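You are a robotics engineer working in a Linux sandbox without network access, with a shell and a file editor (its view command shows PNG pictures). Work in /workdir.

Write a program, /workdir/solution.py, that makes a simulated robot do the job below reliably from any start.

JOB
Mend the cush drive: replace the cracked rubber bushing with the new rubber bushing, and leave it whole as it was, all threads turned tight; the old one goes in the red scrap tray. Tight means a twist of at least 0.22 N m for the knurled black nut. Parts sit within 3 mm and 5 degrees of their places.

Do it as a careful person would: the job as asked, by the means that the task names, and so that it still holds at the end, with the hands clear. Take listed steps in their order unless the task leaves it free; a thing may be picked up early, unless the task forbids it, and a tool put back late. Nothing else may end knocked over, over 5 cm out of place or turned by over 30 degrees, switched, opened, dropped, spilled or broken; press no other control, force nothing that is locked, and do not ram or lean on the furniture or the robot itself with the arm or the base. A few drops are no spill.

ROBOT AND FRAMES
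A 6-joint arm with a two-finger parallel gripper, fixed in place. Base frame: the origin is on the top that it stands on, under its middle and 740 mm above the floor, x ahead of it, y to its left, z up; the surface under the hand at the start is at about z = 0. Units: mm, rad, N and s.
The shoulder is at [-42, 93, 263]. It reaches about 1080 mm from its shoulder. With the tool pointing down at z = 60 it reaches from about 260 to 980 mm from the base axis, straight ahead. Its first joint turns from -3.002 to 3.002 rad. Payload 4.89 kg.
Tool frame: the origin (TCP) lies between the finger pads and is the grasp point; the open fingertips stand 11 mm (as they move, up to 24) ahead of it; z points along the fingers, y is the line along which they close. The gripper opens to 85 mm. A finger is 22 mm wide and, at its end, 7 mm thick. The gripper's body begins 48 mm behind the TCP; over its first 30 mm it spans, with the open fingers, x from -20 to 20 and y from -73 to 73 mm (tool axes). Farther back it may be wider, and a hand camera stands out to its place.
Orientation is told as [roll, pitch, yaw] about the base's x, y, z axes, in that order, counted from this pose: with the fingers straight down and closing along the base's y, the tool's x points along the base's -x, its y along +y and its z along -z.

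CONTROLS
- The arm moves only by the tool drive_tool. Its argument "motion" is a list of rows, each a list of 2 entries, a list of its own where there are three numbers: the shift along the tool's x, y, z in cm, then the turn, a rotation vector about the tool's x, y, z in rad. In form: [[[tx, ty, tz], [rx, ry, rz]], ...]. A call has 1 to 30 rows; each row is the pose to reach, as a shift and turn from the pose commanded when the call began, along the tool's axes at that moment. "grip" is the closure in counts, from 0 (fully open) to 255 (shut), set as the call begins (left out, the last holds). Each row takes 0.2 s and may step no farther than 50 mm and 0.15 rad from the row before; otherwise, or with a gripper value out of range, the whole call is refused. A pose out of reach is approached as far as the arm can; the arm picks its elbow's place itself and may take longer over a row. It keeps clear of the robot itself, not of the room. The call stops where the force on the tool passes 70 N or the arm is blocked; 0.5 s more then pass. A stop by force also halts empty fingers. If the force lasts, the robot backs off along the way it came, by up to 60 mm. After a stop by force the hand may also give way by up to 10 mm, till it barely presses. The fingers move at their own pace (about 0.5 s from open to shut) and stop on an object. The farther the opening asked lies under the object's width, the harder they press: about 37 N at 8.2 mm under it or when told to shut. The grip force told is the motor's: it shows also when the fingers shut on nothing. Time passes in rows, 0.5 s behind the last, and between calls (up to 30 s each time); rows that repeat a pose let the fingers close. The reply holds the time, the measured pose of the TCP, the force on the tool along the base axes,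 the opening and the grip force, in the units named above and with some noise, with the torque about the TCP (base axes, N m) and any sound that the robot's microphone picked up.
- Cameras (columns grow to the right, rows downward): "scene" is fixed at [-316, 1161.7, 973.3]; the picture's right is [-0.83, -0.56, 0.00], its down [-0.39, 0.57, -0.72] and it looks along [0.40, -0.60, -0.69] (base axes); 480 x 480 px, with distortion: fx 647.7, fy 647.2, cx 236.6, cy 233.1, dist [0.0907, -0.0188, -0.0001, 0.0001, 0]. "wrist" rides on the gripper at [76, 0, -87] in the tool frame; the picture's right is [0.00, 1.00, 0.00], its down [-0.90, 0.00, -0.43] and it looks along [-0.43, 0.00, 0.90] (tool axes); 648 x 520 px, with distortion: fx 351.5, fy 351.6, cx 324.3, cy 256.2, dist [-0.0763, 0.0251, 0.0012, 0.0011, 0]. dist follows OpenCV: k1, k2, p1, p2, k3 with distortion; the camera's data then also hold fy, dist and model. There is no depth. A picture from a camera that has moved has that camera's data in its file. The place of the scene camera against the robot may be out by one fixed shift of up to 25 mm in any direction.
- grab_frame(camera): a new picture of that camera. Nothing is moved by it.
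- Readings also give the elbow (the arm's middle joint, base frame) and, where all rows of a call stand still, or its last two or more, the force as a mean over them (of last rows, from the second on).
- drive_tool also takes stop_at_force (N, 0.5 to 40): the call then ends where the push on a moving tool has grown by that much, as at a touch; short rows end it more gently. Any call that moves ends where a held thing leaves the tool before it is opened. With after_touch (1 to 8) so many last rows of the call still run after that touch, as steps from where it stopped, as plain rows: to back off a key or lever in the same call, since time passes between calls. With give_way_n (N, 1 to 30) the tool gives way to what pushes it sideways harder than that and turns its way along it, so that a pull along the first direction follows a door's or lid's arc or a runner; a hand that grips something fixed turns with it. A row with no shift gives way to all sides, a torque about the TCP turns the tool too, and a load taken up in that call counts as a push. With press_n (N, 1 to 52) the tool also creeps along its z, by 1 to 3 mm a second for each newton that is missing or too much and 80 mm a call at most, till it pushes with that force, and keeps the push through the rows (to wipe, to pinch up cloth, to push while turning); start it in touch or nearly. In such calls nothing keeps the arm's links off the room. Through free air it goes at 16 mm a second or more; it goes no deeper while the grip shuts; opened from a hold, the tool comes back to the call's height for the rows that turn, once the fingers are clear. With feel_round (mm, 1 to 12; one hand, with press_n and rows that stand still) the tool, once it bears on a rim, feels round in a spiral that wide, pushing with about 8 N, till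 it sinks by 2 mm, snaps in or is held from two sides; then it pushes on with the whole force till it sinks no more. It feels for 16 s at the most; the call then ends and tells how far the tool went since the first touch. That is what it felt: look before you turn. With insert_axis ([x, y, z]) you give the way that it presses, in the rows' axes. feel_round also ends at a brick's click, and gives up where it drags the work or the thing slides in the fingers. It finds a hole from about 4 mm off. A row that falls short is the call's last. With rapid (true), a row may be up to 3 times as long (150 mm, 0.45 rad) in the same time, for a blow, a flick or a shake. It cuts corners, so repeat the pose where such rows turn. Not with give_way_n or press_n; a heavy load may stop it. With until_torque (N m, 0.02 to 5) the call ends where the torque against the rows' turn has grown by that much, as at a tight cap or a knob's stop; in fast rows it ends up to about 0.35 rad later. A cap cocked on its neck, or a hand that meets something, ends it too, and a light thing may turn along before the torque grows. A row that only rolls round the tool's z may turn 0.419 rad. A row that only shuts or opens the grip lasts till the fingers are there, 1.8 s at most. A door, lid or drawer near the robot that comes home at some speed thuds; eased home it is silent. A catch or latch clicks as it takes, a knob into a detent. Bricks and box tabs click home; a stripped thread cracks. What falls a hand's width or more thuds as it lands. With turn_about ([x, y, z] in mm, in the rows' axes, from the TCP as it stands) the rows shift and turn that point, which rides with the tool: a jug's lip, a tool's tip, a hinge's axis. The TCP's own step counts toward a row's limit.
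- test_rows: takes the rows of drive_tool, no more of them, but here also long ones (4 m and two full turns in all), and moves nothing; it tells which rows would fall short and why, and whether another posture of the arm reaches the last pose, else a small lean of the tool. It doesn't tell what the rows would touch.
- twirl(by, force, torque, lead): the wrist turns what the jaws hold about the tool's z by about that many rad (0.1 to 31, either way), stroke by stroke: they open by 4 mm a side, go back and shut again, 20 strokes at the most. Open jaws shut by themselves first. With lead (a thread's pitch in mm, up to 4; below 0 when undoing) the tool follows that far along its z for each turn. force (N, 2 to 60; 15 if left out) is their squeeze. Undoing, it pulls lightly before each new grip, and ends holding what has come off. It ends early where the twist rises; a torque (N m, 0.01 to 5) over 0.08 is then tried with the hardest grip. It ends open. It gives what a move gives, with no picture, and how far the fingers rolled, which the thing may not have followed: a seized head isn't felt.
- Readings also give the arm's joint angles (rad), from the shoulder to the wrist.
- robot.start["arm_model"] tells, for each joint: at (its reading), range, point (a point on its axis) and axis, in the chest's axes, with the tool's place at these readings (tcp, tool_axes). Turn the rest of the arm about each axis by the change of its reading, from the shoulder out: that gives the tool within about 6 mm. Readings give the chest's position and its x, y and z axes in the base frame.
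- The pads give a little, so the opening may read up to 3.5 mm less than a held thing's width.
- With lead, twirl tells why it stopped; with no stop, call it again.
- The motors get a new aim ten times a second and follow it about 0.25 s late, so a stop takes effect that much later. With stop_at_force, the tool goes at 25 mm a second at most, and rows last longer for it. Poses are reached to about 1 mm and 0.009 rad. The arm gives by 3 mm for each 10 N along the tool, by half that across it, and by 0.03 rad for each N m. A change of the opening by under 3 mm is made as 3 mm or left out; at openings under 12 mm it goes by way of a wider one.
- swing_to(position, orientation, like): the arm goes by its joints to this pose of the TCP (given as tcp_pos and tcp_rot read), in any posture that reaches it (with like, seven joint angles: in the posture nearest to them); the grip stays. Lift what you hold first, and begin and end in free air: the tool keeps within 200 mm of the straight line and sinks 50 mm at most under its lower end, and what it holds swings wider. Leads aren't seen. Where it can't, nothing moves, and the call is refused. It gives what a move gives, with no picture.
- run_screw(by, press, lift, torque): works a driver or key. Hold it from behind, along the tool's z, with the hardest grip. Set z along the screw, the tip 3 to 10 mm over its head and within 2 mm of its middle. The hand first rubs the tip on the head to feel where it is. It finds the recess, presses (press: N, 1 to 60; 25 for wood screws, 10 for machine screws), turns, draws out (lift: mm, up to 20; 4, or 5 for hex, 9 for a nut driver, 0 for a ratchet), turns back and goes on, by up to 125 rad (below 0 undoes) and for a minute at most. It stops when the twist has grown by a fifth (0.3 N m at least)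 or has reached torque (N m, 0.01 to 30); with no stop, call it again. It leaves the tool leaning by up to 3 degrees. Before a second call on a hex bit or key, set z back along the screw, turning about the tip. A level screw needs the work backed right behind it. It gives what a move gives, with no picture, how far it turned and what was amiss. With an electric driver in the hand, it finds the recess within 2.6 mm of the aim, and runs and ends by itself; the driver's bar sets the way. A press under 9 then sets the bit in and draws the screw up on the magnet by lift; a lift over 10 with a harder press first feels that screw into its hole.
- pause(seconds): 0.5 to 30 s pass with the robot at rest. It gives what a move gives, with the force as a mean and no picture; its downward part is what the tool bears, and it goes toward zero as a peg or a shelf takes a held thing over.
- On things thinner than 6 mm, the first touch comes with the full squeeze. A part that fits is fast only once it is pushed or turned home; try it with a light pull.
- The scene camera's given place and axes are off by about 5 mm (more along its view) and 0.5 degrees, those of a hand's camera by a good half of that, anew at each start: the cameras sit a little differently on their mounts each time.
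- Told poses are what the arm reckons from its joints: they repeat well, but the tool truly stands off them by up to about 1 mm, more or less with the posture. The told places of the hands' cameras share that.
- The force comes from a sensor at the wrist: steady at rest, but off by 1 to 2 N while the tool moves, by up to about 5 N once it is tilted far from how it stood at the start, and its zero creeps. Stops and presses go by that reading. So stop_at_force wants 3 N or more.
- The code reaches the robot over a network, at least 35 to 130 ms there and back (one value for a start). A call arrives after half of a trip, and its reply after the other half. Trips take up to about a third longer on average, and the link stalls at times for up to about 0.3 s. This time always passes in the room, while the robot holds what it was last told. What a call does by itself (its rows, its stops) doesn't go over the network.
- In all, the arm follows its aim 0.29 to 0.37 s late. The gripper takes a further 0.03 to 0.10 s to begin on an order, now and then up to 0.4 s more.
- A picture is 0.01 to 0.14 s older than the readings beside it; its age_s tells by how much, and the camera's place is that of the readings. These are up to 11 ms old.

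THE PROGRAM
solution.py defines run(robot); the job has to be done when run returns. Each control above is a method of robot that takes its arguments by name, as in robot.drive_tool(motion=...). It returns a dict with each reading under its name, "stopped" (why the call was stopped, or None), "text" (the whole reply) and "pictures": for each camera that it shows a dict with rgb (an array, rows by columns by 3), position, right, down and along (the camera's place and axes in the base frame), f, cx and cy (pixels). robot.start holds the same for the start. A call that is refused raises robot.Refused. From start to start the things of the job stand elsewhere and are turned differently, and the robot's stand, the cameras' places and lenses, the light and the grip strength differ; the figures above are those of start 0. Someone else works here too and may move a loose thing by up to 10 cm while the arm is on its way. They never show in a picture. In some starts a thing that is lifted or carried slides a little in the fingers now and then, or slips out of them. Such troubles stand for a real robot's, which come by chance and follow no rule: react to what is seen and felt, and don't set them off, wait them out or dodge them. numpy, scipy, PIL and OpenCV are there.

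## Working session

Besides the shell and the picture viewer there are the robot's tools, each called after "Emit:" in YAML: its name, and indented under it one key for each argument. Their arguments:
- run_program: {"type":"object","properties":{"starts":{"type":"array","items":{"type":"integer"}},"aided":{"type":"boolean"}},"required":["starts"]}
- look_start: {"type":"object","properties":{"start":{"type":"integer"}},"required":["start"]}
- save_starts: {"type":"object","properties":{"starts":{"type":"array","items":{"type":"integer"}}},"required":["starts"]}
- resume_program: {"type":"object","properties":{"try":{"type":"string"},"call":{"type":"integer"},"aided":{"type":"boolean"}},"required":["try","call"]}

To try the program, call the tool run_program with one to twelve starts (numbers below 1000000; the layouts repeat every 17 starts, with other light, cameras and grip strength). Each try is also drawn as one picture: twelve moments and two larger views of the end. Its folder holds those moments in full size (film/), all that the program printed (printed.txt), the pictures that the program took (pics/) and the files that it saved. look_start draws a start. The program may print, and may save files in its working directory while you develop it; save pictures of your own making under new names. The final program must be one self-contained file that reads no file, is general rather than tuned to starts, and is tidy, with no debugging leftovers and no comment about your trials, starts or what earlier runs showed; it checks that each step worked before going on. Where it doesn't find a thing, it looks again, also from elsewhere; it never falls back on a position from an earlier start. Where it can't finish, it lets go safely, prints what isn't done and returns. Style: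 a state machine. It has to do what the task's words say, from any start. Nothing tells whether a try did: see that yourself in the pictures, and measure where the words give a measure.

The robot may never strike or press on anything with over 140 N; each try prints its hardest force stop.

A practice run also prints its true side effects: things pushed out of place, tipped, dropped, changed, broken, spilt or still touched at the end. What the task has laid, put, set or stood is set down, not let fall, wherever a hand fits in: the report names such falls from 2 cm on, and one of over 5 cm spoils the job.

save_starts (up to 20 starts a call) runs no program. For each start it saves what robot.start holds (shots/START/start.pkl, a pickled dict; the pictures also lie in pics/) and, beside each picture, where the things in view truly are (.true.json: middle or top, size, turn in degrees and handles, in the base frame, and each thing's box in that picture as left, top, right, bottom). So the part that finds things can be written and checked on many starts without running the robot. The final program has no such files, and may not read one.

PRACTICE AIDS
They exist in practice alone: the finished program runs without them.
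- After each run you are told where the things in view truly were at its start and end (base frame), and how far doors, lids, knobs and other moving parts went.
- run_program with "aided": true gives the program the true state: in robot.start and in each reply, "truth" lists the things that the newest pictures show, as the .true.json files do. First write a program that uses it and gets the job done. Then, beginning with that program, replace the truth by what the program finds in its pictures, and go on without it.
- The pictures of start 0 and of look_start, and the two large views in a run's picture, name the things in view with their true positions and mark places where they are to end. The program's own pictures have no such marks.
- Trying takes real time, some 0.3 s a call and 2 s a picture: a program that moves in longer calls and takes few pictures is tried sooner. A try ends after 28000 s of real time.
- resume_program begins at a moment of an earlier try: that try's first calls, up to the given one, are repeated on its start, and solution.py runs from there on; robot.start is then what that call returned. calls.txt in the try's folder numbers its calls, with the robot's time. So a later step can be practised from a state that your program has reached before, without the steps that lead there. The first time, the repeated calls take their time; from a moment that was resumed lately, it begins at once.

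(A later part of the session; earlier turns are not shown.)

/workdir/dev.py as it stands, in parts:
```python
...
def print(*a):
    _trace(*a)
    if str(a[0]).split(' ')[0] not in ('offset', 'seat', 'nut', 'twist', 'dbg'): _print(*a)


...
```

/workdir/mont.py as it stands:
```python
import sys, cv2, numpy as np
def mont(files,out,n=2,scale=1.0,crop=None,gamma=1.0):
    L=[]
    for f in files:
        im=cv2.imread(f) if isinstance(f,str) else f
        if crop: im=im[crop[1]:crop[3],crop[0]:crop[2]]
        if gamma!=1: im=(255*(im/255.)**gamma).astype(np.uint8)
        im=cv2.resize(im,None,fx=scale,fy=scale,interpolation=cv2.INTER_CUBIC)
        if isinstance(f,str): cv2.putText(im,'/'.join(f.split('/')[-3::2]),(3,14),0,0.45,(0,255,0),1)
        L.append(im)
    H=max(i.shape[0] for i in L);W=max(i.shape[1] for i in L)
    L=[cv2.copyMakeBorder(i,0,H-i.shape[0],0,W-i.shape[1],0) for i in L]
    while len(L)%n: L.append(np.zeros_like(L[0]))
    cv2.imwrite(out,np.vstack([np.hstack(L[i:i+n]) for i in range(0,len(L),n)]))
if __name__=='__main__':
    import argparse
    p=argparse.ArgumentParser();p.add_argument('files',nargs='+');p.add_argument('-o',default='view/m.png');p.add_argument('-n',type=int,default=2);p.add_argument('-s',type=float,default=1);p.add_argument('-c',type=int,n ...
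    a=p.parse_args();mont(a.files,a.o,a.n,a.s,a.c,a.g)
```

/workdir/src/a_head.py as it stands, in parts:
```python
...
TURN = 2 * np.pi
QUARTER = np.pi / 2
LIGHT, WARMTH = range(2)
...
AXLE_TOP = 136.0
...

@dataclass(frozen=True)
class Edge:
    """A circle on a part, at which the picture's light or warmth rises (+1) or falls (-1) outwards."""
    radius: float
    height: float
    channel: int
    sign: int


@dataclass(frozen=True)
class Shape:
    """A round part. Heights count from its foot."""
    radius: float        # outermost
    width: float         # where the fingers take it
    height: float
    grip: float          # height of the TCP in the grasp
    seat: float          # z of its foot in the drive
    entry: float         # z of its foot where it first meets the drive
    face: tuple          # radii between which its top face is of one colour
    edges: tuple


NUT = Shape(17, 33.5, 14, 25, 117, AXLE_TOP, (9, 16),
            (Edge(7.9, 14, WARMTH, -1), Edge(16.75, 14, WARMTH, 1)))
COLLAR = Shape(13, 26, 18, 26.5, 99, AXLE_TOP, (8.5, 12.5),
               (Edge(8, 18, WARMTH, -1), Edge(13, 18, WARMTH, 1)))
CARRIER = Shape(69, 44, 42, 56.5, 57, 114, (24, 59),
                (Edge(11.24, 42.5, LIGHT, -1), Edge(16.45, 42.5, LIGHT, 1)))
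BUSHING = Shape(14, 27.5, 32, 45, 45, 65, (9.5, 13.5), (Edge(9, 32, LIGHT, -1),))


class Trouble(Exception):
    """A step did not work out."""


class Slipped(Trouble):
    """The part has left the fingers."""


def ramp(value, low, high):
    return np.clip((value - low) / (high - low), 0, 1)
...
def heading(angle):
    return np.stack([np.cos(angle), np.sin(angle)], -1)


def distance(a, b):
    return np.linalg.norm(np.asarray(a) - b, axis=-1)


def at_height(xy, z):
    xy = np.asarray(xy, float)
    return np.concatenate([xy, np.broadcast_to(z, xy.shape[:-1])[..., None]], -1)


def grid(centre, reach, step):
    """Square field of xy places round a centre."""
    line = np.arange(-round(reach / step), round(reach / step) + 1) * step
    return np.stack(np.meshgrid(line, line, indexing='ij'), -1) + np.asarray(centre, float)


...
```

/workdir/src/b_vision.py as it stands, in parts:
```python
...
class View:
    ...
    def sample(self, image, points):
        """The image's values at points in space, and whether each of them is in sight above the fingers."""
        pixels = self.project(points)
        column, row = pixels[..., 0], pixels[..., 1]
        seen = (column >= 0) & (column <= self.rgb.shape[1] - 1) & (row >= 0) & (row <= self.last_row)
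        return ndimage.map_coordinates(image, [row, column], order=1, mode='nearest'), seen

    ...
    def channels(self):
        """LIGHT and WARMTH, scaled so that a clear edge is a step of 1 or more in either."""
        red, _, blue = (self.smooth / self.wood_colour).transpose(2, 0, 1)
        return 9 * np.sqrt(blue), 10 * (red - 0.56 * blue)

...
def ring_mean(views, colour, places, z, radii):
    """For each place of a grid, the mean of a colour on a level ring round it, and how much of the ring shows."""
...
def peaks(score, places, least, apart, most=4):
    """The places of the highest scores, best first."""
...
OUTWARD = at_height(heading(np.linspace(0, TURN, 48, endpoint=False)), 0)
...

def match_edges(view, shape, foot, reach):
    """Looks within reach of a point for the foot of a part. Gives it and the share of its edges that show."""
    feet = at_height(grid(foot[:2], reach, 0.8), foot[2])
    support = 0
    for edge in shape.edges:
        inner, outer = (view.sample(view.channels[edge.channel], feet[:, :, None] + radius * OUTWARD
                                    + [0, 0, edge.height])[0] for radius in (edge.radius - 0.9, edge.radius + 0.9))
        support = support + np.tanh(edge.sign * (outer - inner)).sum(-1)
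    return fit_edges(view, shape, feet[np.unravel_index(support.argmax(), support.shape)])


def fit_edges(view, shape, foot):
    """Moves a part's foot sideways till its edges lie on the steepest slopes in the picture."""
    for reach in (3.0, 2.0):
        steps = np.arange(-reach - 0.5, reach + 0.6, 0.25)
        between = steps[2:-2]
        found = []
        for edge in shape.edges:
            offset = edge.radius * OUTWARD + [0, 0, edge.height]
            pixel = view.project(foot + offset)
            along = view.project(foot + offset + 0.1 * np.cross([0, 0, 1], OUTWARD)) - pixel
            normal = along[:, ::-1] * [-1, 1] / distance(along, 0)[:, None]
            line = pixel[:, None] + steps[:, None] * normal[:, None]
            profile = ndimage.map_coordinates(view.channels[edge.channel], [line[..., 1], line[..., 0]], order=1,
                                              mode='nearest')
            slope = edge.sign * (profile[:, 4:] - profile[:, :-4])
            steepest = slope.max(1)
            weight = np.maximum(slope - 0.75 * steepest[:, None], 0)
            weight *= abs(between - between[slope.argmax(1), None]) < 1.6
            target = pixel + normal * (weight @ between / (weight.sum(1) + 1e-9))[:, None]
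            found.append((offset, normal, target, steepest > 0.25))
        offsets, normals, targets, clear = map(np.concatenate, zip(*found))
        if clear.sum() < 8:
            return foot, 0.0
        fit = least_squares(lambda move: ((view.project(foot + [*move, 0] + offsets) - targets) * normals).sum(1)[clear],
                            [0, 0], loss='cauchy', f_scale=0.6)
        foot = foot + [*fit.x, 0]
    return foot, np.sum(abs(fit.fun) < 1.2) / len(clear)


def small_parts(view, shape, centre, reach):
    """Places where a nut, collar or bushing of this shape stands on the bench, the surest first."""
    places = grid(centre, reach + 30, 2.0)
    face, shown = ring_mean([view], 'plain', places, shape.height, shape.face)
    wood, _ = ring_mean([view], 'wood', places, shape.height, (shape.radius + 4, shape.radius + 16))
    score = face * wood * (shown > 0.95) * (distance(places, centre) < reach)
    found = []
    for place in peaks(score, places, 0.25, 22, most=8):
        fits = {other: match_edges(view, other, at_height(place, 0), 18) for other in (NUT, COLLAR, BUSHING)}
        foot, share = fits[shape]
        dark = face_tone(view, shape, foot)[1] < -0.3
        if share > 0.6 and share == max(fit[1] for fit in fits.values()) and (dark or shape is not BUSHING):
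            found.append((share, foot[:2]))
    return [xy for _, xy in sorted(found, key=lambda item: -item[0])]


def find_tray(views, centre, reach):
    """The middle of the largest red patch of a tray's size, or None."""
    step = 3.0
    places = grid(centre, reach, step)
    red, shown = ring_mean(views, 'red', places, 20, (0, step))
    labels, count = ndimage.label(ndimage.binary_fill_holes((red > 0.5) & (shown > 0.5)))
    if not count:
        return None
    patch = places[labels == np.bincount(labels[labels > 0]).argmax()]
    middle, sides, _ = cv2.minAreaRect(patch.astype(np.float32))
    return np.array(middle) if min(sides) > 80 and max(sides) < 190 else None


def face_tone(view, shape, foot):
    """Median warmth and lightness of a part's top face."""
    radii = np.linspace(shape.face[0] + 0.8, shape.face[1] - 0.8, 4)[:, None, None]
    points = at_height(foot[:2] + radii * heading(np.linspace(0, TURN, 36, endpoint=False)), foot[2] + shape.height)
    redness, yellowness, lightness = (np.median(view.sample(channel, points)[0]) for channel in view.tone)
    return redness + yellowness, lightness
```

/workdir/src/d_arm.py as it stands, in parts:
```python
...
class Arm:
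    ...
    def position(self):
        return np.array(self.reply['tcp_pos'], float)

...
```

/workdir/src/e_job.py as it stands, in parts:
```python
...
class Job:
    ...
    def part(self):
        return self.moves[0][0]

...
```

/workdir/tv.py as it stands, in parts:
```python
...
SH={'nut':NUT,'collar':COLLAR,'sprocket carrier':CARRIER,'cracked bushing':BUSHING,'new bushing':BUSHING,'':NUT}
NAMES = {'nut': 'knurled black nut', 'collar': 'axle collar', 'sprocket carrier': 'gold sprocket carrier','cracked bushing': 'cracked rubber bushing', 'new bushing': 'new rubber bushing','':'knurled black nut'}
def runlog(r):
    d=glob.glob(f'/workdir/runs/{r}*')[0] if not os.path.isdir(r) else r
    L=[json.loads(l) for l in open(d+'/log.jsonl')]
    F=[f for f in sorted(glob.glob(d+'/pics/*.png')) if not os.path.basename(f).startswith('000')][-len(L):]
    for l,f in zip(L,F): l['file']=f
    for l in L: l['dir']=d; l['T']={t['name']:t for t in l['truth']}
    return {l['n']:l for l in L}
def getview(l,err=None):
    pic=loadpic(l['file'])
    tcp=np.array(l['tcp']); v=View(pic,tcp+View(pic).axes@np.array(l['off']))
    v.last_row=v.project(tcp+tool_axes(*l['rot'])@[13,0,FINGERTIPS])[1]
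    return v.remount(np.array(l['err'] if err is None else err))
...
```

View /workdir/view/a.png

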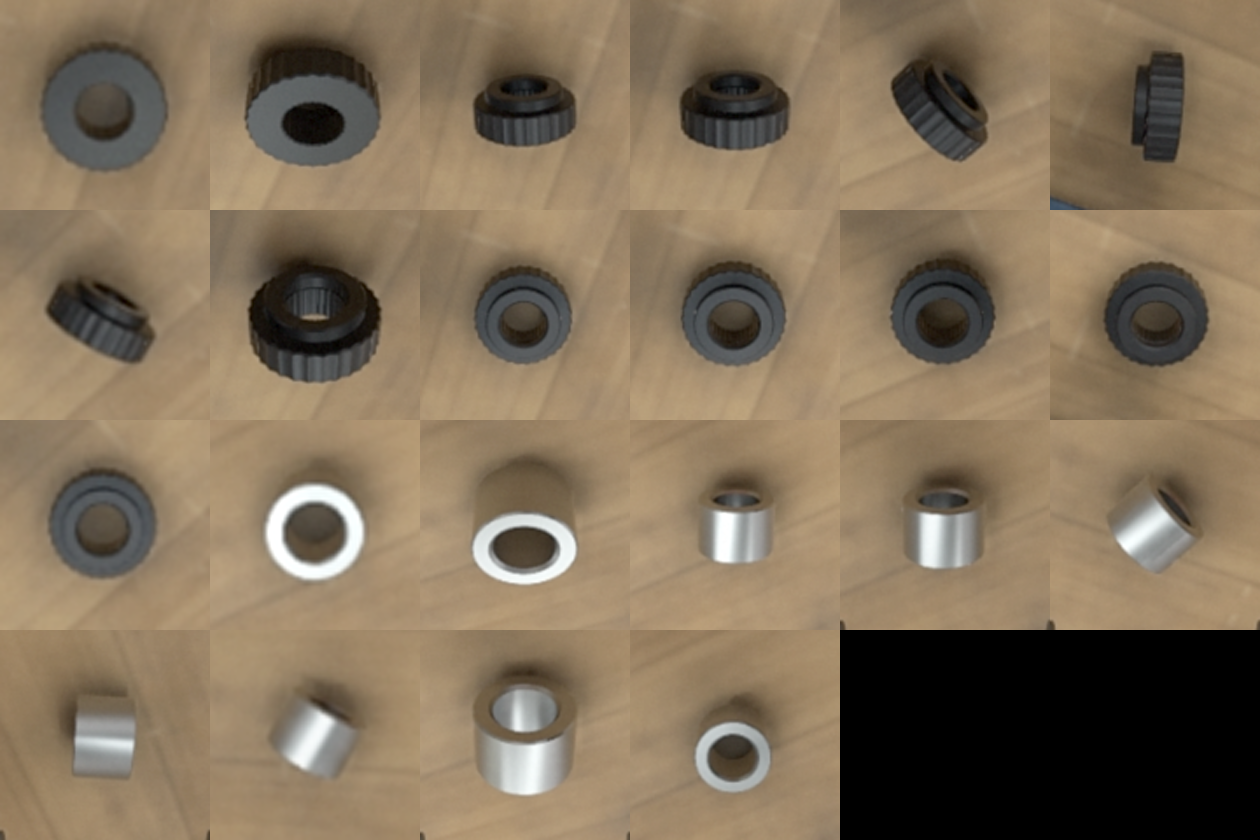

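```bash
cd /workdir && cp -r src src_v1 && python3 - <<'E'
s=open('src/a_head.py').read()
a=s.index('@dataclass(frozen=True)\nclass Shape'); b=s.index('class Trouble')
s=s[:a]+'''@dataclass(frozen=True)
class Shape:
    """A round part. Heights count from its foot."""
    radius: float        # outermost
    height: float
    width: float         # where the fingers take it
    grip: float          # height of the TCP in the grasp
    seat: float          # z of its foot in the drive
    entry: float         # z of its foot where it first meets the drive
    home: float          # a foot under this z has passed all that it could catch on
    face: tuple          # radii between which its top face is of one colour
    edges: tuple
    boss: tuple = None   # radius and height of a narrower piece at its foot


NUT = Shape(radius=17, height=14, width=33.5, grip=24.5, seat=117, entry=AXLE_TOP, home=133, face=(9, 16),
            edges=(Edge(7.9, 14, WARMTH, -1), Edge(16.75, 14, WARMTH, 1)), boss=(12.5, 4))
COLLAR = Shape(radius=13, height=18, width=26, grip=26, seat=99, entry=AXLE_TOP, home=112, face=(8.5, 12.5),
               edges=(Edge(8, 18, WARMTH, -1), Edge(13, 18, WARMTH, 1)))
CARRIER = Shape(radius=69, height=42, width=44, grip=56.5, seat=57, entry=114, home=65, face=(24, 59),
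                edges=(Edge(11.24, 42.5, LIGHT, -1), Edge(16.45, 42.5, LIGHT, 1)))
BUSHING = Shape(radius=14, height=32, width=27.5, grip=33, seat=45, entry=65, home=59, face=(9.5, 13.5),
                edges=(Edge(9, 32, LIGHT, -1),))
SMALL_SHAPES = NUT, COLLAR, BUSHING


class Stance(Enum):
    UPRIGHT = auto()
    LYING = auto()
    INVERTED = auto()


@dataclass(frozen=True)
class Sighting:
    """A loose part as a picture shows it. The yaw of a lying part points from its top to its foot."""
    xy: np.ndarray
    stance: Stance = Stance.UPRIGHT
    yaw: float = 0.0


'''+s[b:]
open('src/a_head.py','w').write(s)

s=open('src/b_vision.py').read()
a=s.index('def match_edges'); b=s.index('def fit_edges')
s=s[:a]+'''def edge_support(view, shape, feet):
    """How clearly a part's edges show, from -1 to 1, for each of several places of its foot."""
    support = []
    for edge in shape.edges:
        middles = feet[..., None, :] + [0, 0, edge.height]
        inner, outer = (view.sample(view.channels[edge.channel], middles + (edge.radius + side) * OUTWARD)[0]
                        for side in (-0.9, 0.9))
        support.append(np.tanh(edge.sign * (outer - inner)).mean(-1))
    return np.mean(support, 0)


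def match_edges(view, shape, foot, reach):
    """Looks within reach of a point for the foot of a part. Gives it and the share of its edges that show."""
    feet = at_height(grid(foot[:2], reach, 0.8), foot[2]).reshape(-1, 3)
    return fit_edges(view, shape, feet[edge_support(view, shape, feet).argmax()])


'''+s[b:]
a=s.index('def small_parts'); b=s.index('def find_tray')
s=s[:a]+'''def blobs(view, shape, centre, reach):
    """Places on the bench with a plain patch of about this part's size."""
    places = grid(centre, reach + 30, 2.0)
    inside, shown = ring_mean([view], 'plain', places, 0.7 * shape.height, (0, shape.face[1]))
    outside, _ = ring_mean([view], 'plain', places, 0.7 * shape.height, (shape.radius + 7, shape.radius + 19))
    return peaks((inside - outside) * (shown > 0.95) * (distance(places, centre) < reach), places, 0.18, 26, most=8)


def outline_match(view, shape, xy, yaw=None):
    """Slides the outline of a part, lying with this yaw or else upright, over the picture near xy.

    Gives how well it parts plain colour from the rest, from -1 to 1, and the best place for it.
    """
    middle = at_height(xy, shape.height / 2 if yaw is None else shape.radius)
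    axes = np.eye(3) if yaw is None else Rotation.from_euler('yz', [-QUARTER, yaw]).as_matrix()
    boss_radius, boss_height = shape.boss or (shape.radius, 0)
    outline = np.zeros((81, 81), np.uint8)
    for radius, ends in (boss_radius, (0, boss_height)), (shape.radius, (boss_height, shape.height)):
        rims = np.concatenate([radius * OUTWARD + [0, 0, z - shape.height / 2] for z in ends]) @ axes.T
        rays = middle + rims - view.position
        level = rims[:, :2] - rays[:, :2] * rims[:, 2:] / rays[:, 2:]
        cv2.fillConvexPoly(outline, cv2.convexHull(((level[:, ::-1] + 40) * 16).astype(np.int32)), 1, shift=4)
    border = cv2.dilate(outline, np.ones((3, 3), np.uint8), iterations=4) - outline
    places = grid(xy, 54, 1.0)
    plain = view.sample(view.plain, at_height(places, middle[2]))[0].astype(np.float32)
    match = cv2.matchTemplate(plain, (outline / outline.sum() - border / border.sum()).astype(np.float32), cv2.TM_CCORR)
    return match.max(), places[40:-40, 40:-40][np.unravel_index(match.argmax(), match.shape)]


def boss_shadow(view, foot):
    """How dark a band runs across the nut's face on the camera's side, as it does if the boss is on top."""
    towards = view.position[:2] - foot[:2]
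    arc = heading(np.arctan2(towards[1], towards[0]) + np.linspace(-0.8, 0.8, 15))
    points = at_height(foot[:2] + np.arange(10, 15.6, 0.5)[:, None, None] * arc, foot[2] + NUT.height)
    return np.ptp(np.median(view.sample(view.tone[2], points)[0], 1))


'''+s[b:]
open('src/b_vision.py','w').write(s)
E
cat > /tmp/t5.py <<'E'
import sys; sys.path.insert(0,'/workdir')
from tv import *
S={'knurled black nut':NUT,'axle collar':COLLAR,'new rubber bushing':BUSHING,'cracked rubber bushing':BUSHING}
yaws=np.linspace(0,TURN,36,endpoint=False)
def one(l,name):
    t=l['T'][name]; v=getview(l); c=np.array(t['centre']); sh=S[name]
    if not v.sample(v.red,c[None]+[[25,25,0],[-25,25,0],[25,-25,0],[-25,-25,0]])[1].all() or c[2]>22: return
    B=blobs(v,sh,c[:2],60); b=min(B,key=lambda p:distance(p,c[:2])) if B else c[:2]
    E=[match_edges(v,o,at_height(b,0),18) for o in SMALL_SHAPES]
    U=[outline_match(v,o,b)[0] for o in SMALL_SHAPES]
    Ly=[max(((*outline_match(v,o,b,y),y) for y in yaws),key=lambda x:x[0]) for o in SMALL_SHAPES]
    k=SMALL_SHAPES.index(sh); ly=Ly[k]
    tone=[float(np.median(v.sample(ch,at_height(grid(ly[1],4,1),2*sh.radius-1))[0])) for ch in v.tone] if t['tilt']==90 else None
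    tone=(tone[0]+tone[1],tone[2]) if tone else face_tone(v,sh,E[k][0])
    f=lambda a:' '.join('%.2f'%x for x in a)
    print(l['dir'][-11:],l['n'],name[:7],t['tilt'],'d%d'%distance(v.position,c),'blob',len(B) and round(distance(b,c[:2])),'E',f([e[1] for e in E]),'U',f(U),'L',f([x[0] for x in Ly]),'|',('%.1f %d'%(distance(ly[1],c[:2]),np.degrees(ly[2]))) if t['tilt']==90 else '%.1f'%distance(E[k][0][:2],c[:2]),'tone',f(tone),('boss %.2f'%boss_shadow(v,E[0][0])) if sh is NUT else '')
if __name__=='__main__':
  for r,names,n0 in (('022',['knurled black nut','axle collar'],0),('019',['new rubber bushing'],105),('runs/018_start13',['new rubber bushing'],114)):
    for n,l in runlog(r).items():
        for name in names:
            if n>=n0 and name in l['T'] and (r!='022' or NAMES[l['part']]==name): one(l,name)
E
python3 /tmp/t5.py
```

```text
/022_start8 68 knurled 0 d290 blob 2 E 0.99 0.49 0.38 U 0.87 0.54 0.82 L 0.61 0.53 0.73 | 0.9 tone -0.63 -0.55 boss 0.17
/022_start8 72 knurled 0 d160 blob 2 E 0.44 0.18 0.00 U 0.88 0.66 0.65 L 0.83 0.78 0.75 | 1.1 tone -0.61 -0.43 boss 0.11
/022_start8 91 knurled 90 d329 blob 4 E 0.16 0.11 0.38 U 0.56 0.59 0.57 L 0.82 0.70 0.56 | 1.4 150 tone -0.66 -0.94 boss 0.10
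/022_start8 105 knurled 180 d216 blob 2 E 0.73 0.48 0.52 U 0.87 0.59 0.77 L 0.66 0.59 0.72 | 0.6 tone -0.67 -0.67 boss 0.90
/022_start8 115 knurled 180 d339 blob 0 E 1.00 0.50 0.48 U 0.82 0.48 0.76 L 0.54 0.43 0.69 | 1.3 tone -0.67 -0.65 boss 0.37
/022_start8 118 axle co 0 d290 blob 0 E 0.50 1.00 0.12 U 0.57 0.80 0.61 L 0.64 0.79 0.57 | 1.1 tone -0.60 0.73 
/022_start8 122 axle co 0 d159 blob 6 E 0.45 0.88 0.15 U 0.51 0.60 0.33 L 0.49 0.61 0.40 | 1.2 tone -0.60 0.71 
/022_start8 131 axle co 90 d210 blob 3 E 0.12 0.39 0.75 U 0.54 0.76 0.52 L 0.64 0.74 0.51 | 0.0 130 tone -0.63 0.39 
/022_start8 141 axle co 90 d334 blob 0 E 0.17 0.11 0.75 U 0.46 0.70 0.52 L 0.61 0.76 0.46 | 0.0 110 tone -0.62 0.71 
019_start15 109 new rub 90 d356 blob 4 E 0.27 0.17 0.21 U 0.80 0.60 0.67 L 0.72 0.64 0.86 | 1.0 10 tone -0.61 -0.90 
019_start15 111 new rub 90 d331 blob 0 E 0.26 0.16 0.19 U 0.75 0.61 0.72 L 0.60 0.68 0.85 | 1.0 10 tone -0.58 -0.83 
019_start15 115 new rub 90 d455 blob 4 E 0.34 0.17 0.21 U 0.79 0.62 0.68 L 0.74 0.66 0.84 | 1.0 10 tone -0.61 -0.86 
019_start15 123 new rub 90 d368 blob 4 E 0.26 0.20 0.23 U 0.75 0.59 0.62 L 0.72 0.64 0.85 | 0.0 10 tone -0.59 -1.05 
019_start15 127 new rub 90 d438 blob 3 E 0.34 0.19 0.23 U 0.74 0.61 0.68 L 0.64 0.69 0.84 | 0.0 10 tone -0.59 -0.82 
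019_start15 134 new rub 90 d481 blob 6 E 0.26 0.22 0.25 U 0.74 0.59 0.64 L 0.75 0.65 0.82 | 1.0 20 tone -0.59 -1.00 
019_start15 137 new rub 90 d422 blob 2 E 0.35 0.24 0.21 U 0.76 0.62 0.72 L 0.60 0.67 0.82 | 0.0 20 tone -0.59 -0.84 
019_start15 139 new rub 90 d416 blob 0 E 0.35 0.20 0.00 U 0.79 0.58 0.76 L 0.59 0.69 0.82 | 0.0 10 tone -0.59 -0.93 
019_start15 142 new rub 90 d488 blob 4 E 0.25 0.29 0.25 U 0.64 0.66 0.80 L 0.63 0.69 0.81 | 1.4 10 tone -0.58 -0.78 
018_start13 118 new rub 90 d330 blob 0 E 0.29 0.16 0.29 U 0.77 0.58 0.68 L 0.60 0.67 0.88 | 1.0 70 tone -0.63 -0.90 
018_start13 120 new rub 90 d336 blob 4 E 0.27 0.17 0.44 U 0.81 0.52 0.71 L 0.62 0.54 0.83 | 2.2 70 tone -0.61 -0.84 
018_start13 126 new rub 90 d431 blob 3 E 0.26 0.19 0.27 U 0.71 0.53 0.69 L 0.62 0.61 0.87 | 2.2 70 tone -0.63 -1.09 
```

```bash
cd /workdir; ls; wc -l src/* src_v1/*; cat src/a_head.py; cat src/b_vision.py
```

```text
an.py
dev.py
exp.py
explib.py
mk.py
mont.py
pics
runs
shots
solution.py
src
src_v1
start0
tv.py
view
vis0.py
  127 src/a_head.py
  276 src/b_vision.py
   72 src/c_bench.py
  156 src/d_arm.py
  470 src/e_job.py
    4 src/z_tail.py
  109 src_v1/a_head.py
  249 src_v1/b_vision.py
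   72 src_v1/c_bench.py
  156 src_v1/d_arm.py
  470 src_v1/e_job.py
    4 src_v1/z_tail.py
 2165 total
"""Mends the cush drive: swaps its cracked rubber bushing for the new one and builds it up again.

The program is a state machine (class Job). It finds the drive, trues the hand camera on the carrier's bolts,
and then works through a list of moves, each of which takes one part from where it is to where it has to go.
Lengths are in mm and angles in rad, in the robot's base frame; the bench top is z = 0.
"""
from collections import Counter
from dataclasses import dataclass
from enum import Enum, auto
from functools import cached_property

import cv2
import numpy as np
from scipy import ndimage
from scipy.optimize import least_squares
from scipy.spatial.transform import Rotation

TURN = 2 * np.pi
QUARTER = np.pi / 2
LIGHT, WARMTH = range(2)

# The drive
AXLE_TOP = 136.0
DRIVE_RADIUS = 82.0
BOLT_CIRCLE = 42.43      # radius on which the carrier's bolts, its pins and the bushings lie
BOLT_HEIGHT = 39.4       # middle of a bolt's head over the carrier's foot
DISC_HEIGHT = 37.0       # the sprocket's face over the carrier's foot
PITCH = 1.5
TIGHT = 0.22             # N m, asked for
TIGHTEN_TO = 0.38        # N m, aimed at

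# The hand
FINGERTIPS = 24.0        # how far they stand ahead of the TCP
GIVE = 0.3               # mm that the arm yields along the tool for each N
STROKE = 5.6             # roll of one stroke on the nut
PASSING_HEIGHT = AXLE_TOP + 24
SURVEY_HEIGHT = 340.0


@dataclass(frozen=True)
class Edge:
    """A circle on a part, at which the picture's light or warmth rises (+1) or falls (-1) outwards."""
    radius: float
    height: float
    channel: int
    sign: int


@dataclass(frozen=True)
class Shape:
    """A round part. Heights count from its foot."""
    radius: float        # outermost
    height: float
    width: float         # where the fingers take it
    grip: float          # height of the TCP in the grasp
    seat: float          # z of its foot in the drive
    entry: float         # z of its foot where it first meets the drive
    home: float          # a foot under this z has passed all that it could catch on
    face: tuple          # radii between which its top face is of one colour
    edges: tuple
    boss: tuple = None   # radius and height of a narrower piece at its foot


NUT = Shape(radius=17, height=14, width=33.5, grip=24.5, seat=117, entry=AXLE_TOP, home=133, face=(9, 16),
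            edges=(Edge(7.9, 14, WARMTH, -1), Edge(16.75, 14, WARMTH, 1)), boss=(12.5, 4))
COLLAR = Shape(radius=13, height=18, width=26, grip=26, seat=99, entry=AXLE_TOP, home=112, face=(8.5, 12.5),
               edges=(Edge(8, 18, WARMTH, -1), Edge(13, 18, WARMTH, 1)))
CARRIER = Shape(radius=69, height=42, width=44, grip=56.5, seat=57, entry=114, home=65, face=(24, 59),
                edges=(Edge(11.24, 42.5, LIGHT, -1), Edge(16.45, 42.5, LIGHT, 1)))
BUSHING = Shape(radius=14, height=32, width=27.5, grip=33, seat=45, entry=65, home=59, face=(9.5, 13.5),
                edges=(Edge(9, 32, LIGHT, -1),))
SMALL_SHAPES = NUT, COLLAR, BUSHING


class Stance(Enum):
    UPRIGHT = auto()
    LYING = auto()
    INVERTED = auto()


@dataclass(frozen=True)
class Sighting:
    """A loose part as a picture shows it. The yaw of a lying part points from its top to its foot."""
    xy: np.ndarray
    stance: Stance = Stance.UPRIGHT
    yaw: float = 0.0


class Trouble(Exception):
    """A step did not work out."""


class Slipped(Trouble):
    """The part has left the fingers."""


def ramp(value, low, high):
    return np.clip((value - low) / (high - low), 0, 1)


def wrap(angle, period=TURN):
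    return (angle + period / 2) % period - period / 2


def heading(angle):
    return np.stack([np.cos(angle), np.sin(angle)], -1)


def distance(a, b):
    return np.linalg.norm(np.asarray(a) - b, axis=-1)


def at_height(xy, z):
    xy = np.asarray(xy, float)
    return np.concatenate([xy, np.broadcast_to(z, xy.shape[:-1])[..., None]], -1)


def grid(centre, reach, step):
    """Square field of xy places round a centre."""
    line = np.arange(-round(reach / step), round(reach / step) + 1) * step
    return np.stack(np.meshgrid(line, line, indexing='ij'), -1) + np.asarray(centre, float)


def ring_kernel(inner, outer, step):
    radius = distance(grid((0, 0), outer + step, step), 0)
    return (ramp(radius, inner - step / 2, inner + step / 2) * ramp(radius, outer + step / 2, outer - step / 2)
            ).astype(np.float32)


# ---------------------------------------------------------------------------------------------------- seeing

class View:
    """A picture with its camera. The colour maps run from 0 to 1 and are reckoned against the bench's wood."""

    def __init__(self, picture, position=None, last_row=None):
        self.rgb = np.asarray(picture['rgb'], np.float32)
        self.focal = np.array([picture['f'], picture.get('fy', picture['f'])])
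        self.centre = np.array([picture['cx'], picture['cy']])
        self.distortion = np.asarray(picture.get('dist', np.zeros(5)), float)
        axes = np.column_stack([picture['right'], picture['down'], picture['along']])
        self.axes = self.told_axes = Rotation.from_matrix(axes).as_matrix()
        self.position = self.told_position = np.array(picture['position'] if position is None else position, float)
        self.last_row = self.rgb.shape[0] - 1 if last_row is None else last_row

    def remount(self, error):
        """Corrects the camera's place by a shift and a turn, both in its own axes."""
        self.position = self.told_position + self.told_axes @ error[:3]
        self.axes = self.told_axes @ Rotation.from_rotvec(error[3:]).as_matrix()
        return self

    def project(self, points):
        local = (np.asarray(points, float) - self.position) @ self.axes
        depth = np.maximum(local[..., 2], 1e-3)
        x, y = np.clip(local[..., 0] / depth, -1.5, 1.5), np.clip(local[..., 1] / depth, -1.5, 1.5)
        k1, k2, p1, p2, k3 = self.distortion
        r2 = x * x + y * y
        gain = 1 + r2 * (k1 + r2 * (k2 + r2 * k3))
        bent = [x * gain + 2 * p1 * x * y + p2 * (r2 + 2 * x * x), y * gain + 2 * p2 * x * y + p1 * (r2 + 2 * y * y)]
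        return np.stack(bent, -1) * self.focal + self.centre

    def sample(self, image, points):
        """The image's values at points in space, and whether each of them is in sight above the fingers."""
        pixels = self.project(points)
        column, row = pixels[..., 0], pixels[..., 1]
        seen = (column >= 0) & (column <= self.rgb.shape[1] - 1) & (row >= 0) & (row <= self.last_row)
        return ndimage.map_coordinates(image, [row, column], order=1, mode='nearest'), seen

    @cached_property
    def smooth(self):
        return cv2.GaussianBlur(self.rgb, (0, 0), 0.7) + 4

    @cached_property
    def wood_colour(self):
        red, green, blue = self.smooth[:int(self.last_row):2, ::2].reshape(-1, 3).T
        wood = (abs(np.log(red / green) - 0.29) < 0.19) & (abs(np.log(green / blue) - 0.4) < 0.22) & (green > 45)
        if wood.sum() < 200:
            wood[:] = True
        return np.median(green[wood]) * np.array([np.median((red / green)[wood]), 1, np.median((blue / green)[wood])])

    @cached_property
    def tone(self):
        """Redness, yellowness and lightness, each 0 on plain wood."""
        red, green, blue = np.log(self.smooth / self.wood_colour).transpose(2, 0, 1)
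        return red - green, green - blue, np.log(self.smooth.sum(2) / self.wood_colour.sum())

    @cached_property
    def channels(self):
        """LIGHT and WARMTH, scaled so that a clear edge is a step of 1 or more in either."""
        red, _, blue = (self.smooth / self.wood_colour).transpose(2, 0, 1)
        return 9 * np.sqrt(blue), 10 * (red - 0.56 * blue)

    @cached_property
    def red(self):
        return ramp(self.tone[0], 0.35, 0.55)

    @cached_property
    def gold(self):
        return ramp(self.tone[1], 0.15, 0.35) * (1 - self.red)

    @cached_property
    def plain(self):
        """Black, grey, white or blue: anything colder or much darker than wood."""
        cold = ramp(self.tone[0] + self.tone[1], -0.17, -0.33)
        dark = ramp(self.tone[2], -0.7, -1.0)
        return np.maximum(cold, dark) * (1 - self.red) * (1 - self.gold)

    @cached_property
    def wood(self):
        return (1 - self.red) * (1 - self.gold) * (1 - self.plain)


def ring_mean(views, colour, places, z, radii):
    """For each place of a grid, the mean of a colour on a level ring round it, and how much of the ring shows."""
    step = places[1, 0, 0] - places[0, 0, 0]
    total = count = 0
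    for view in views:
        values, seen = view.sample(getattr(view, colour), at_height(places, z))
        total, count = total + values * seen, count + seen
    kernel = ring_kernel(*radii, step)
    kernel /= kernel.sum()
    mean, shown = (cv2.filter2D(field.astype(np.float32), -1, kernel, borderType=cv2.BORDER_CONSTANT)
                   for field in (total / np.maximum(count, 1), count > 0))
    return mean / np.maximum(shown, 0.05), shown


def peaks(score, places, least, apart, most=4):
    """The places of the highest scores, best first."""
    score, found = score.copy(), []
    while len(found) < most and score.max() >= least:
        found.append(places[np.unravel_index(score.argmax(), score.shape)])
        score[distance(places, found[-1]) < apart] = -1
    return found


def sprocket_places(view, centre, reach, foot, step=3.0):
    """Places where a gold disc of the sprocket's size shows."""
    places = grid(centre, reach + 90, step)
    inside, shown = ring_mean([view], 'gold', places, foot + DISC_HEIGHT, CARRIER.face)
    outside, _ = ring_mean([view], 'gold', places, foot + DISC_HEIGHT, (70, 88))
    return peaks((inside - outside) * ramp(shown, 0.2, 0.7), places, 0.45, 80)


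OUTWARD = at_height(heading(np.linspace(0, TURN, 48, endpoint=False)), 0)


def bolt_places(xy, yaw):
    return xy + BOLT_CIRCLE * heading(yaw + QUARTER * (np.arange(4) + 0.5))


def find_bolts(view, xy, foot):
    """The carrier's yaw (within a quarter turn) and the points in space of those bolt heads that show."""
    z = foot + BOLT_HEIGHT
    yaws = np.linspace(0, QUARTER, 45, endpoint=False)
    heads = np.array([bolt_places(xy, yaw) for yaw in yaws])[:, :, None, None] + grid((0, 0), 5, 2.5)
    gold, seen = view.sample(view.gold, at_height(heads, z))
    yaw = yaws[((1 - gold) * seen).sum((1, 2, 3)).argmax()]
    bolts = {}
    for index, place in enumerate(bolt_places(xy, yaw)):
        for reach in (13, 11, 11):
            patch = grid(place, 15, 0.4)
            yellowness, seen = view.sample(view.tone[1], at_height(patch, z))
            radius = distance(patch, place)
            head, round_it = np.percentile(yellowness[radius < 7], 25), np.median(yellowness[abs(radius - 13) < 2])
            weight = ramp(yellowness, 0.4 * head + 0.6 * round_it, 0.6 * head + 0.4 * round_it - 1e-6)
            weight *= radius < reach
            if round_it - head < 0.25 or not seen[radius < 9].all():
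                break
            place = np.tensordot(weight, patch, 2) / weight.sum()
        else:
            if 90 < weight.sum() * 0.4 ** 2 < 260:
                bolts[index] = at_height(place, z)
    return yaw, bolts


def carrier_pose(view, xy, foot):
    """The carrier's middle and its yaw within a quarter turn, from its bolts; None if too few of them show."""
    yaw, bolts = find_bolts(view, xy, foot)
    if len(bolts) < 3:
        return None
    heads = np.array(list(bolts.values()))[:, :2]
    fit = least_squares(lambda pose: (bolt_places(pose[:2], pose[2])[list(bolts)] - heads).ravel(), [*xy, yaw])
    return (fit.x[:2], fit.x[2]) if abs(fit.fun).max() < 1.5 else None


def true_camera(sightings, xy, yaw):
    """Fits the hand camera's mounting error and the drive's place to bolt heads seen from several sides.

    A sighting is a view, the bolt's number and its pixel. Gives the error, xy, yaw and the miss in pixels.
    """
    spread = np.array([3, 3, 3, 0.006, 0.006, 0.006])

    def misses(values):
        bolts = at_height(bolt_places(values[6:8], values[8]), CARRIER.seat + BOLT_HEIGHT)
        pixels = [view.remount(values[:6]).project(bolts[index]) - pixel for view, index, pixel in sightings]
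        return np.concatenate(pixels + [0.3 * values[:6] / spread])

    fit = least_squares(misses, np.r_[np.zeros(6), xy, yaw], loss='soft_l1', f_scale=0.4,
                        x_scale=np.r_[spread, 3, 3, 0.02])
    return fit.x[:6], fit.x[6:8], fit.x[8], np.median(abs(fit.fun))


def edge_support(view, shape, feet):
    """How clearly a part's edges show, from -1 to 1, for each of several places of its foot."""
    support = []
    for edge in shape.edges:
        middles = feet[..., None, :] + [0, 0, edge.height]
        inner, outer = (view.sample(view.channels[edge.channel], middles + (edge.radius + side) * OUTWARD)[0]
                        for side in (-0.9, 0.9))
        support.append(np.tanh(edge.sign * (outer - inner)).mean(-1))
    return np.mean(support, 0)


def match_edges(view, shape, foot, reach):
    """Looks within reach of a point for the foot of a part. Gives it and the share of its edges that show."""
    feet = at_height(grid(foot[:2], reach, 0.8), foot[2]).reshape(-1, 3)
    return fit_edges(view, shape, feet[edge_support(view, shape, feet).argmax()])


def fit_edges(view, shape, foot):
    """Moves a part's foot sideways till its edges lie on the steepest slopes in the picture."""
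    for reach in (3.0, 2.0):
        steps = np.arange(-reach - 0.5, reach + 0.6, 0.25)
        between = steps[2:-2]
        found = []
        for edge in shape.edges:
            offset = edge.radius * OUTWARD + [0, 0, edge.height]
            pixel = view.project(foot + offset)
            along = view.project(foot + offset + 0.1 * np.cross([0, 0, 1], OUTWARD)) - pixel
            normal = along[:, ::-1] * [-1, 1] / distance(along, 0)[:, None]
            line = pixel[:, None] + steps[:, None] * normal[:, None]
            profile = ndimage.map_coordinates(view.channels[edge.channel], [line[..., 1], line[..., 0]], order=1,
                                              mode='nearest')
            slope = edge.sign * (profile[:, 4:] - profile[:, :-4])
            steepest = slope.max(1)
            weight = np.maximum(slope - 0.75 * steepest[:, None], 0)
            weight *= abs(between - between[slope.argmax(1), None]) < 1.6
            target = pixel + normal * (weight @ between / (weight.sum(1) + 1e-9))[:, None]
            found.append((offset, normal, target, steepest > 0.25))
        offsets, normals, targets, clear = map(np.concatenate, zip(*found))
        if clear.sum() < 8:
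            return foot, 0.0
        fit = least_squares(lambda move: ((view.project(foot + [*move, 0] + offsets) - targets) * normals).sum(1)[clear],
                            [0, 0], loss='cauchy', f_scale=0.6)
        foot = foot + [*fit.x, 0]
    return foot, np.sum(abs(fit.fun) < 1.2) / len(clear)


def blobs(view, shape, centre, reach):
    """Places on the bench with a plain patch of about this part's size."""
    places = grid(centre, reach + 30, 2.0)
    inside, shown = ring_mean([view], 'plain', places, 0.7 * shape.height, (0, shape.face[1]))
    outside, _ = ring_mean([view], 'plain', places, 0.7 * shape.height, (shape.radius + 7, shape.radius + 19))
    return peaks((inside - outside) * (shown > 0.95) * (distance(places, centre) < reach), places, 0.18, 26, most=8)


def outline_match(view, shape, xy, yaw=None):
    """Slides the outline of a part, lying with this yaw or else upright, over the picture near xy.

    Gives how well it parts plain colour from the rest, from -1 to 1, and the best place for it.
    """
    middle = at_height(xy, shape.height / 2 if yaw is None else shape.radius)
    axes = np.eye(3) if yaw is None else Rotation.from_euler('yz', [-QUARTER, yaw]).as_matrix()
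    boss_radius, boss_height = shape.boss or (shape.radius, 0)
    outline = np.zeros((81, 81), np.uint8)
    for radius, ends in (boss_radius, (0, boss_height)), (shape.radius, (boss_height, shape.height)):
        rims = np.concatenate([radius * OUTWARD + [0, 0, z - shape.height / 2] for z in ends]) @ axes.T
        rays = middle + rims - view.position
        level = rims[:, :2] - rays[:, :2] * rims[:, 2:] / rays[:, 2:]
        cv2.fillConvexPoly(outline, cv2.convexHull(((level[:, ::-1] + 40) * 16).astype(np.int32)), 1, shift=4)
    border = cv2.dilate(outline, np.ones((3, 3), np.uint8), iterations=4) - outline
    places = grid(xy, 54, 1.0)
    plain = view.sample(view.plain, at_height(places, middle[2]))[0].astype(np.float32)
    match = cv2.matchTemplate(plain, (outline / outline.sum() - border / border.sum()).astype(np.float32), cv2.TM_CCORR)
    return match.max(), places[40:-40, 40:-40][np.unravel_index(match.argmax(), match.shape)]


def boss_shadow(view, foot):
    """How dark a band runs across the nut's face on the camera's side, as it does if the boss is on top."""
    towards = view.position[:2] - foot[:2]
    arc = heading(np.arctan2(towards[1], towards[0]) + np.linspace(-0.8, 0.8, 15))
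    points = at_height(foot[:2] + np.arange(10, 15.6, 0.5)[:, None, None] * arc, foot[2] + NUT.height)
    return np.ptp(np.median(view.sample(view.tone[2], points)[0], 1))


def find_tray(views, centre, reach):
    """The middle of the largest red patch of a tray's size, or None."""
    step = 3.0
    places = grid(centre, reach, step)
    red, shown = ring_mean(views, 'red', places, 20, (0, step))
    labels, count = ndimage.label(ndimage.binary_fill_holes((red > 0.5) & (shown > 0.5)))
    if not count:
        return None
    patch = places[labels == np.bincount(labels[labels > 0]).argmax()]
    middle, sides, _ = cv2.minAreaRect(patch.astype(np.float32))
    return np.array(middle) if min(sides) > 80 and max(sides) < 190 else None


def face_tone(view, shape, foot):
    """Median warmth and lightness of a part's top face."""
    radii = np.linspace(shape.face[0] + 0.8, shape.face[1] - 0.8, 4)[:, None, None]
    points = at_height(foot[:2] + radii * heading(np.linspace(0, TURN, 36, endpoint=False)), foot[2] + shape.height)
    redness, yellowness, lightness = (np.median(view.sample(channel, points)[0]) for channel in view.tone)
    return redness + yellowness, lightness
```

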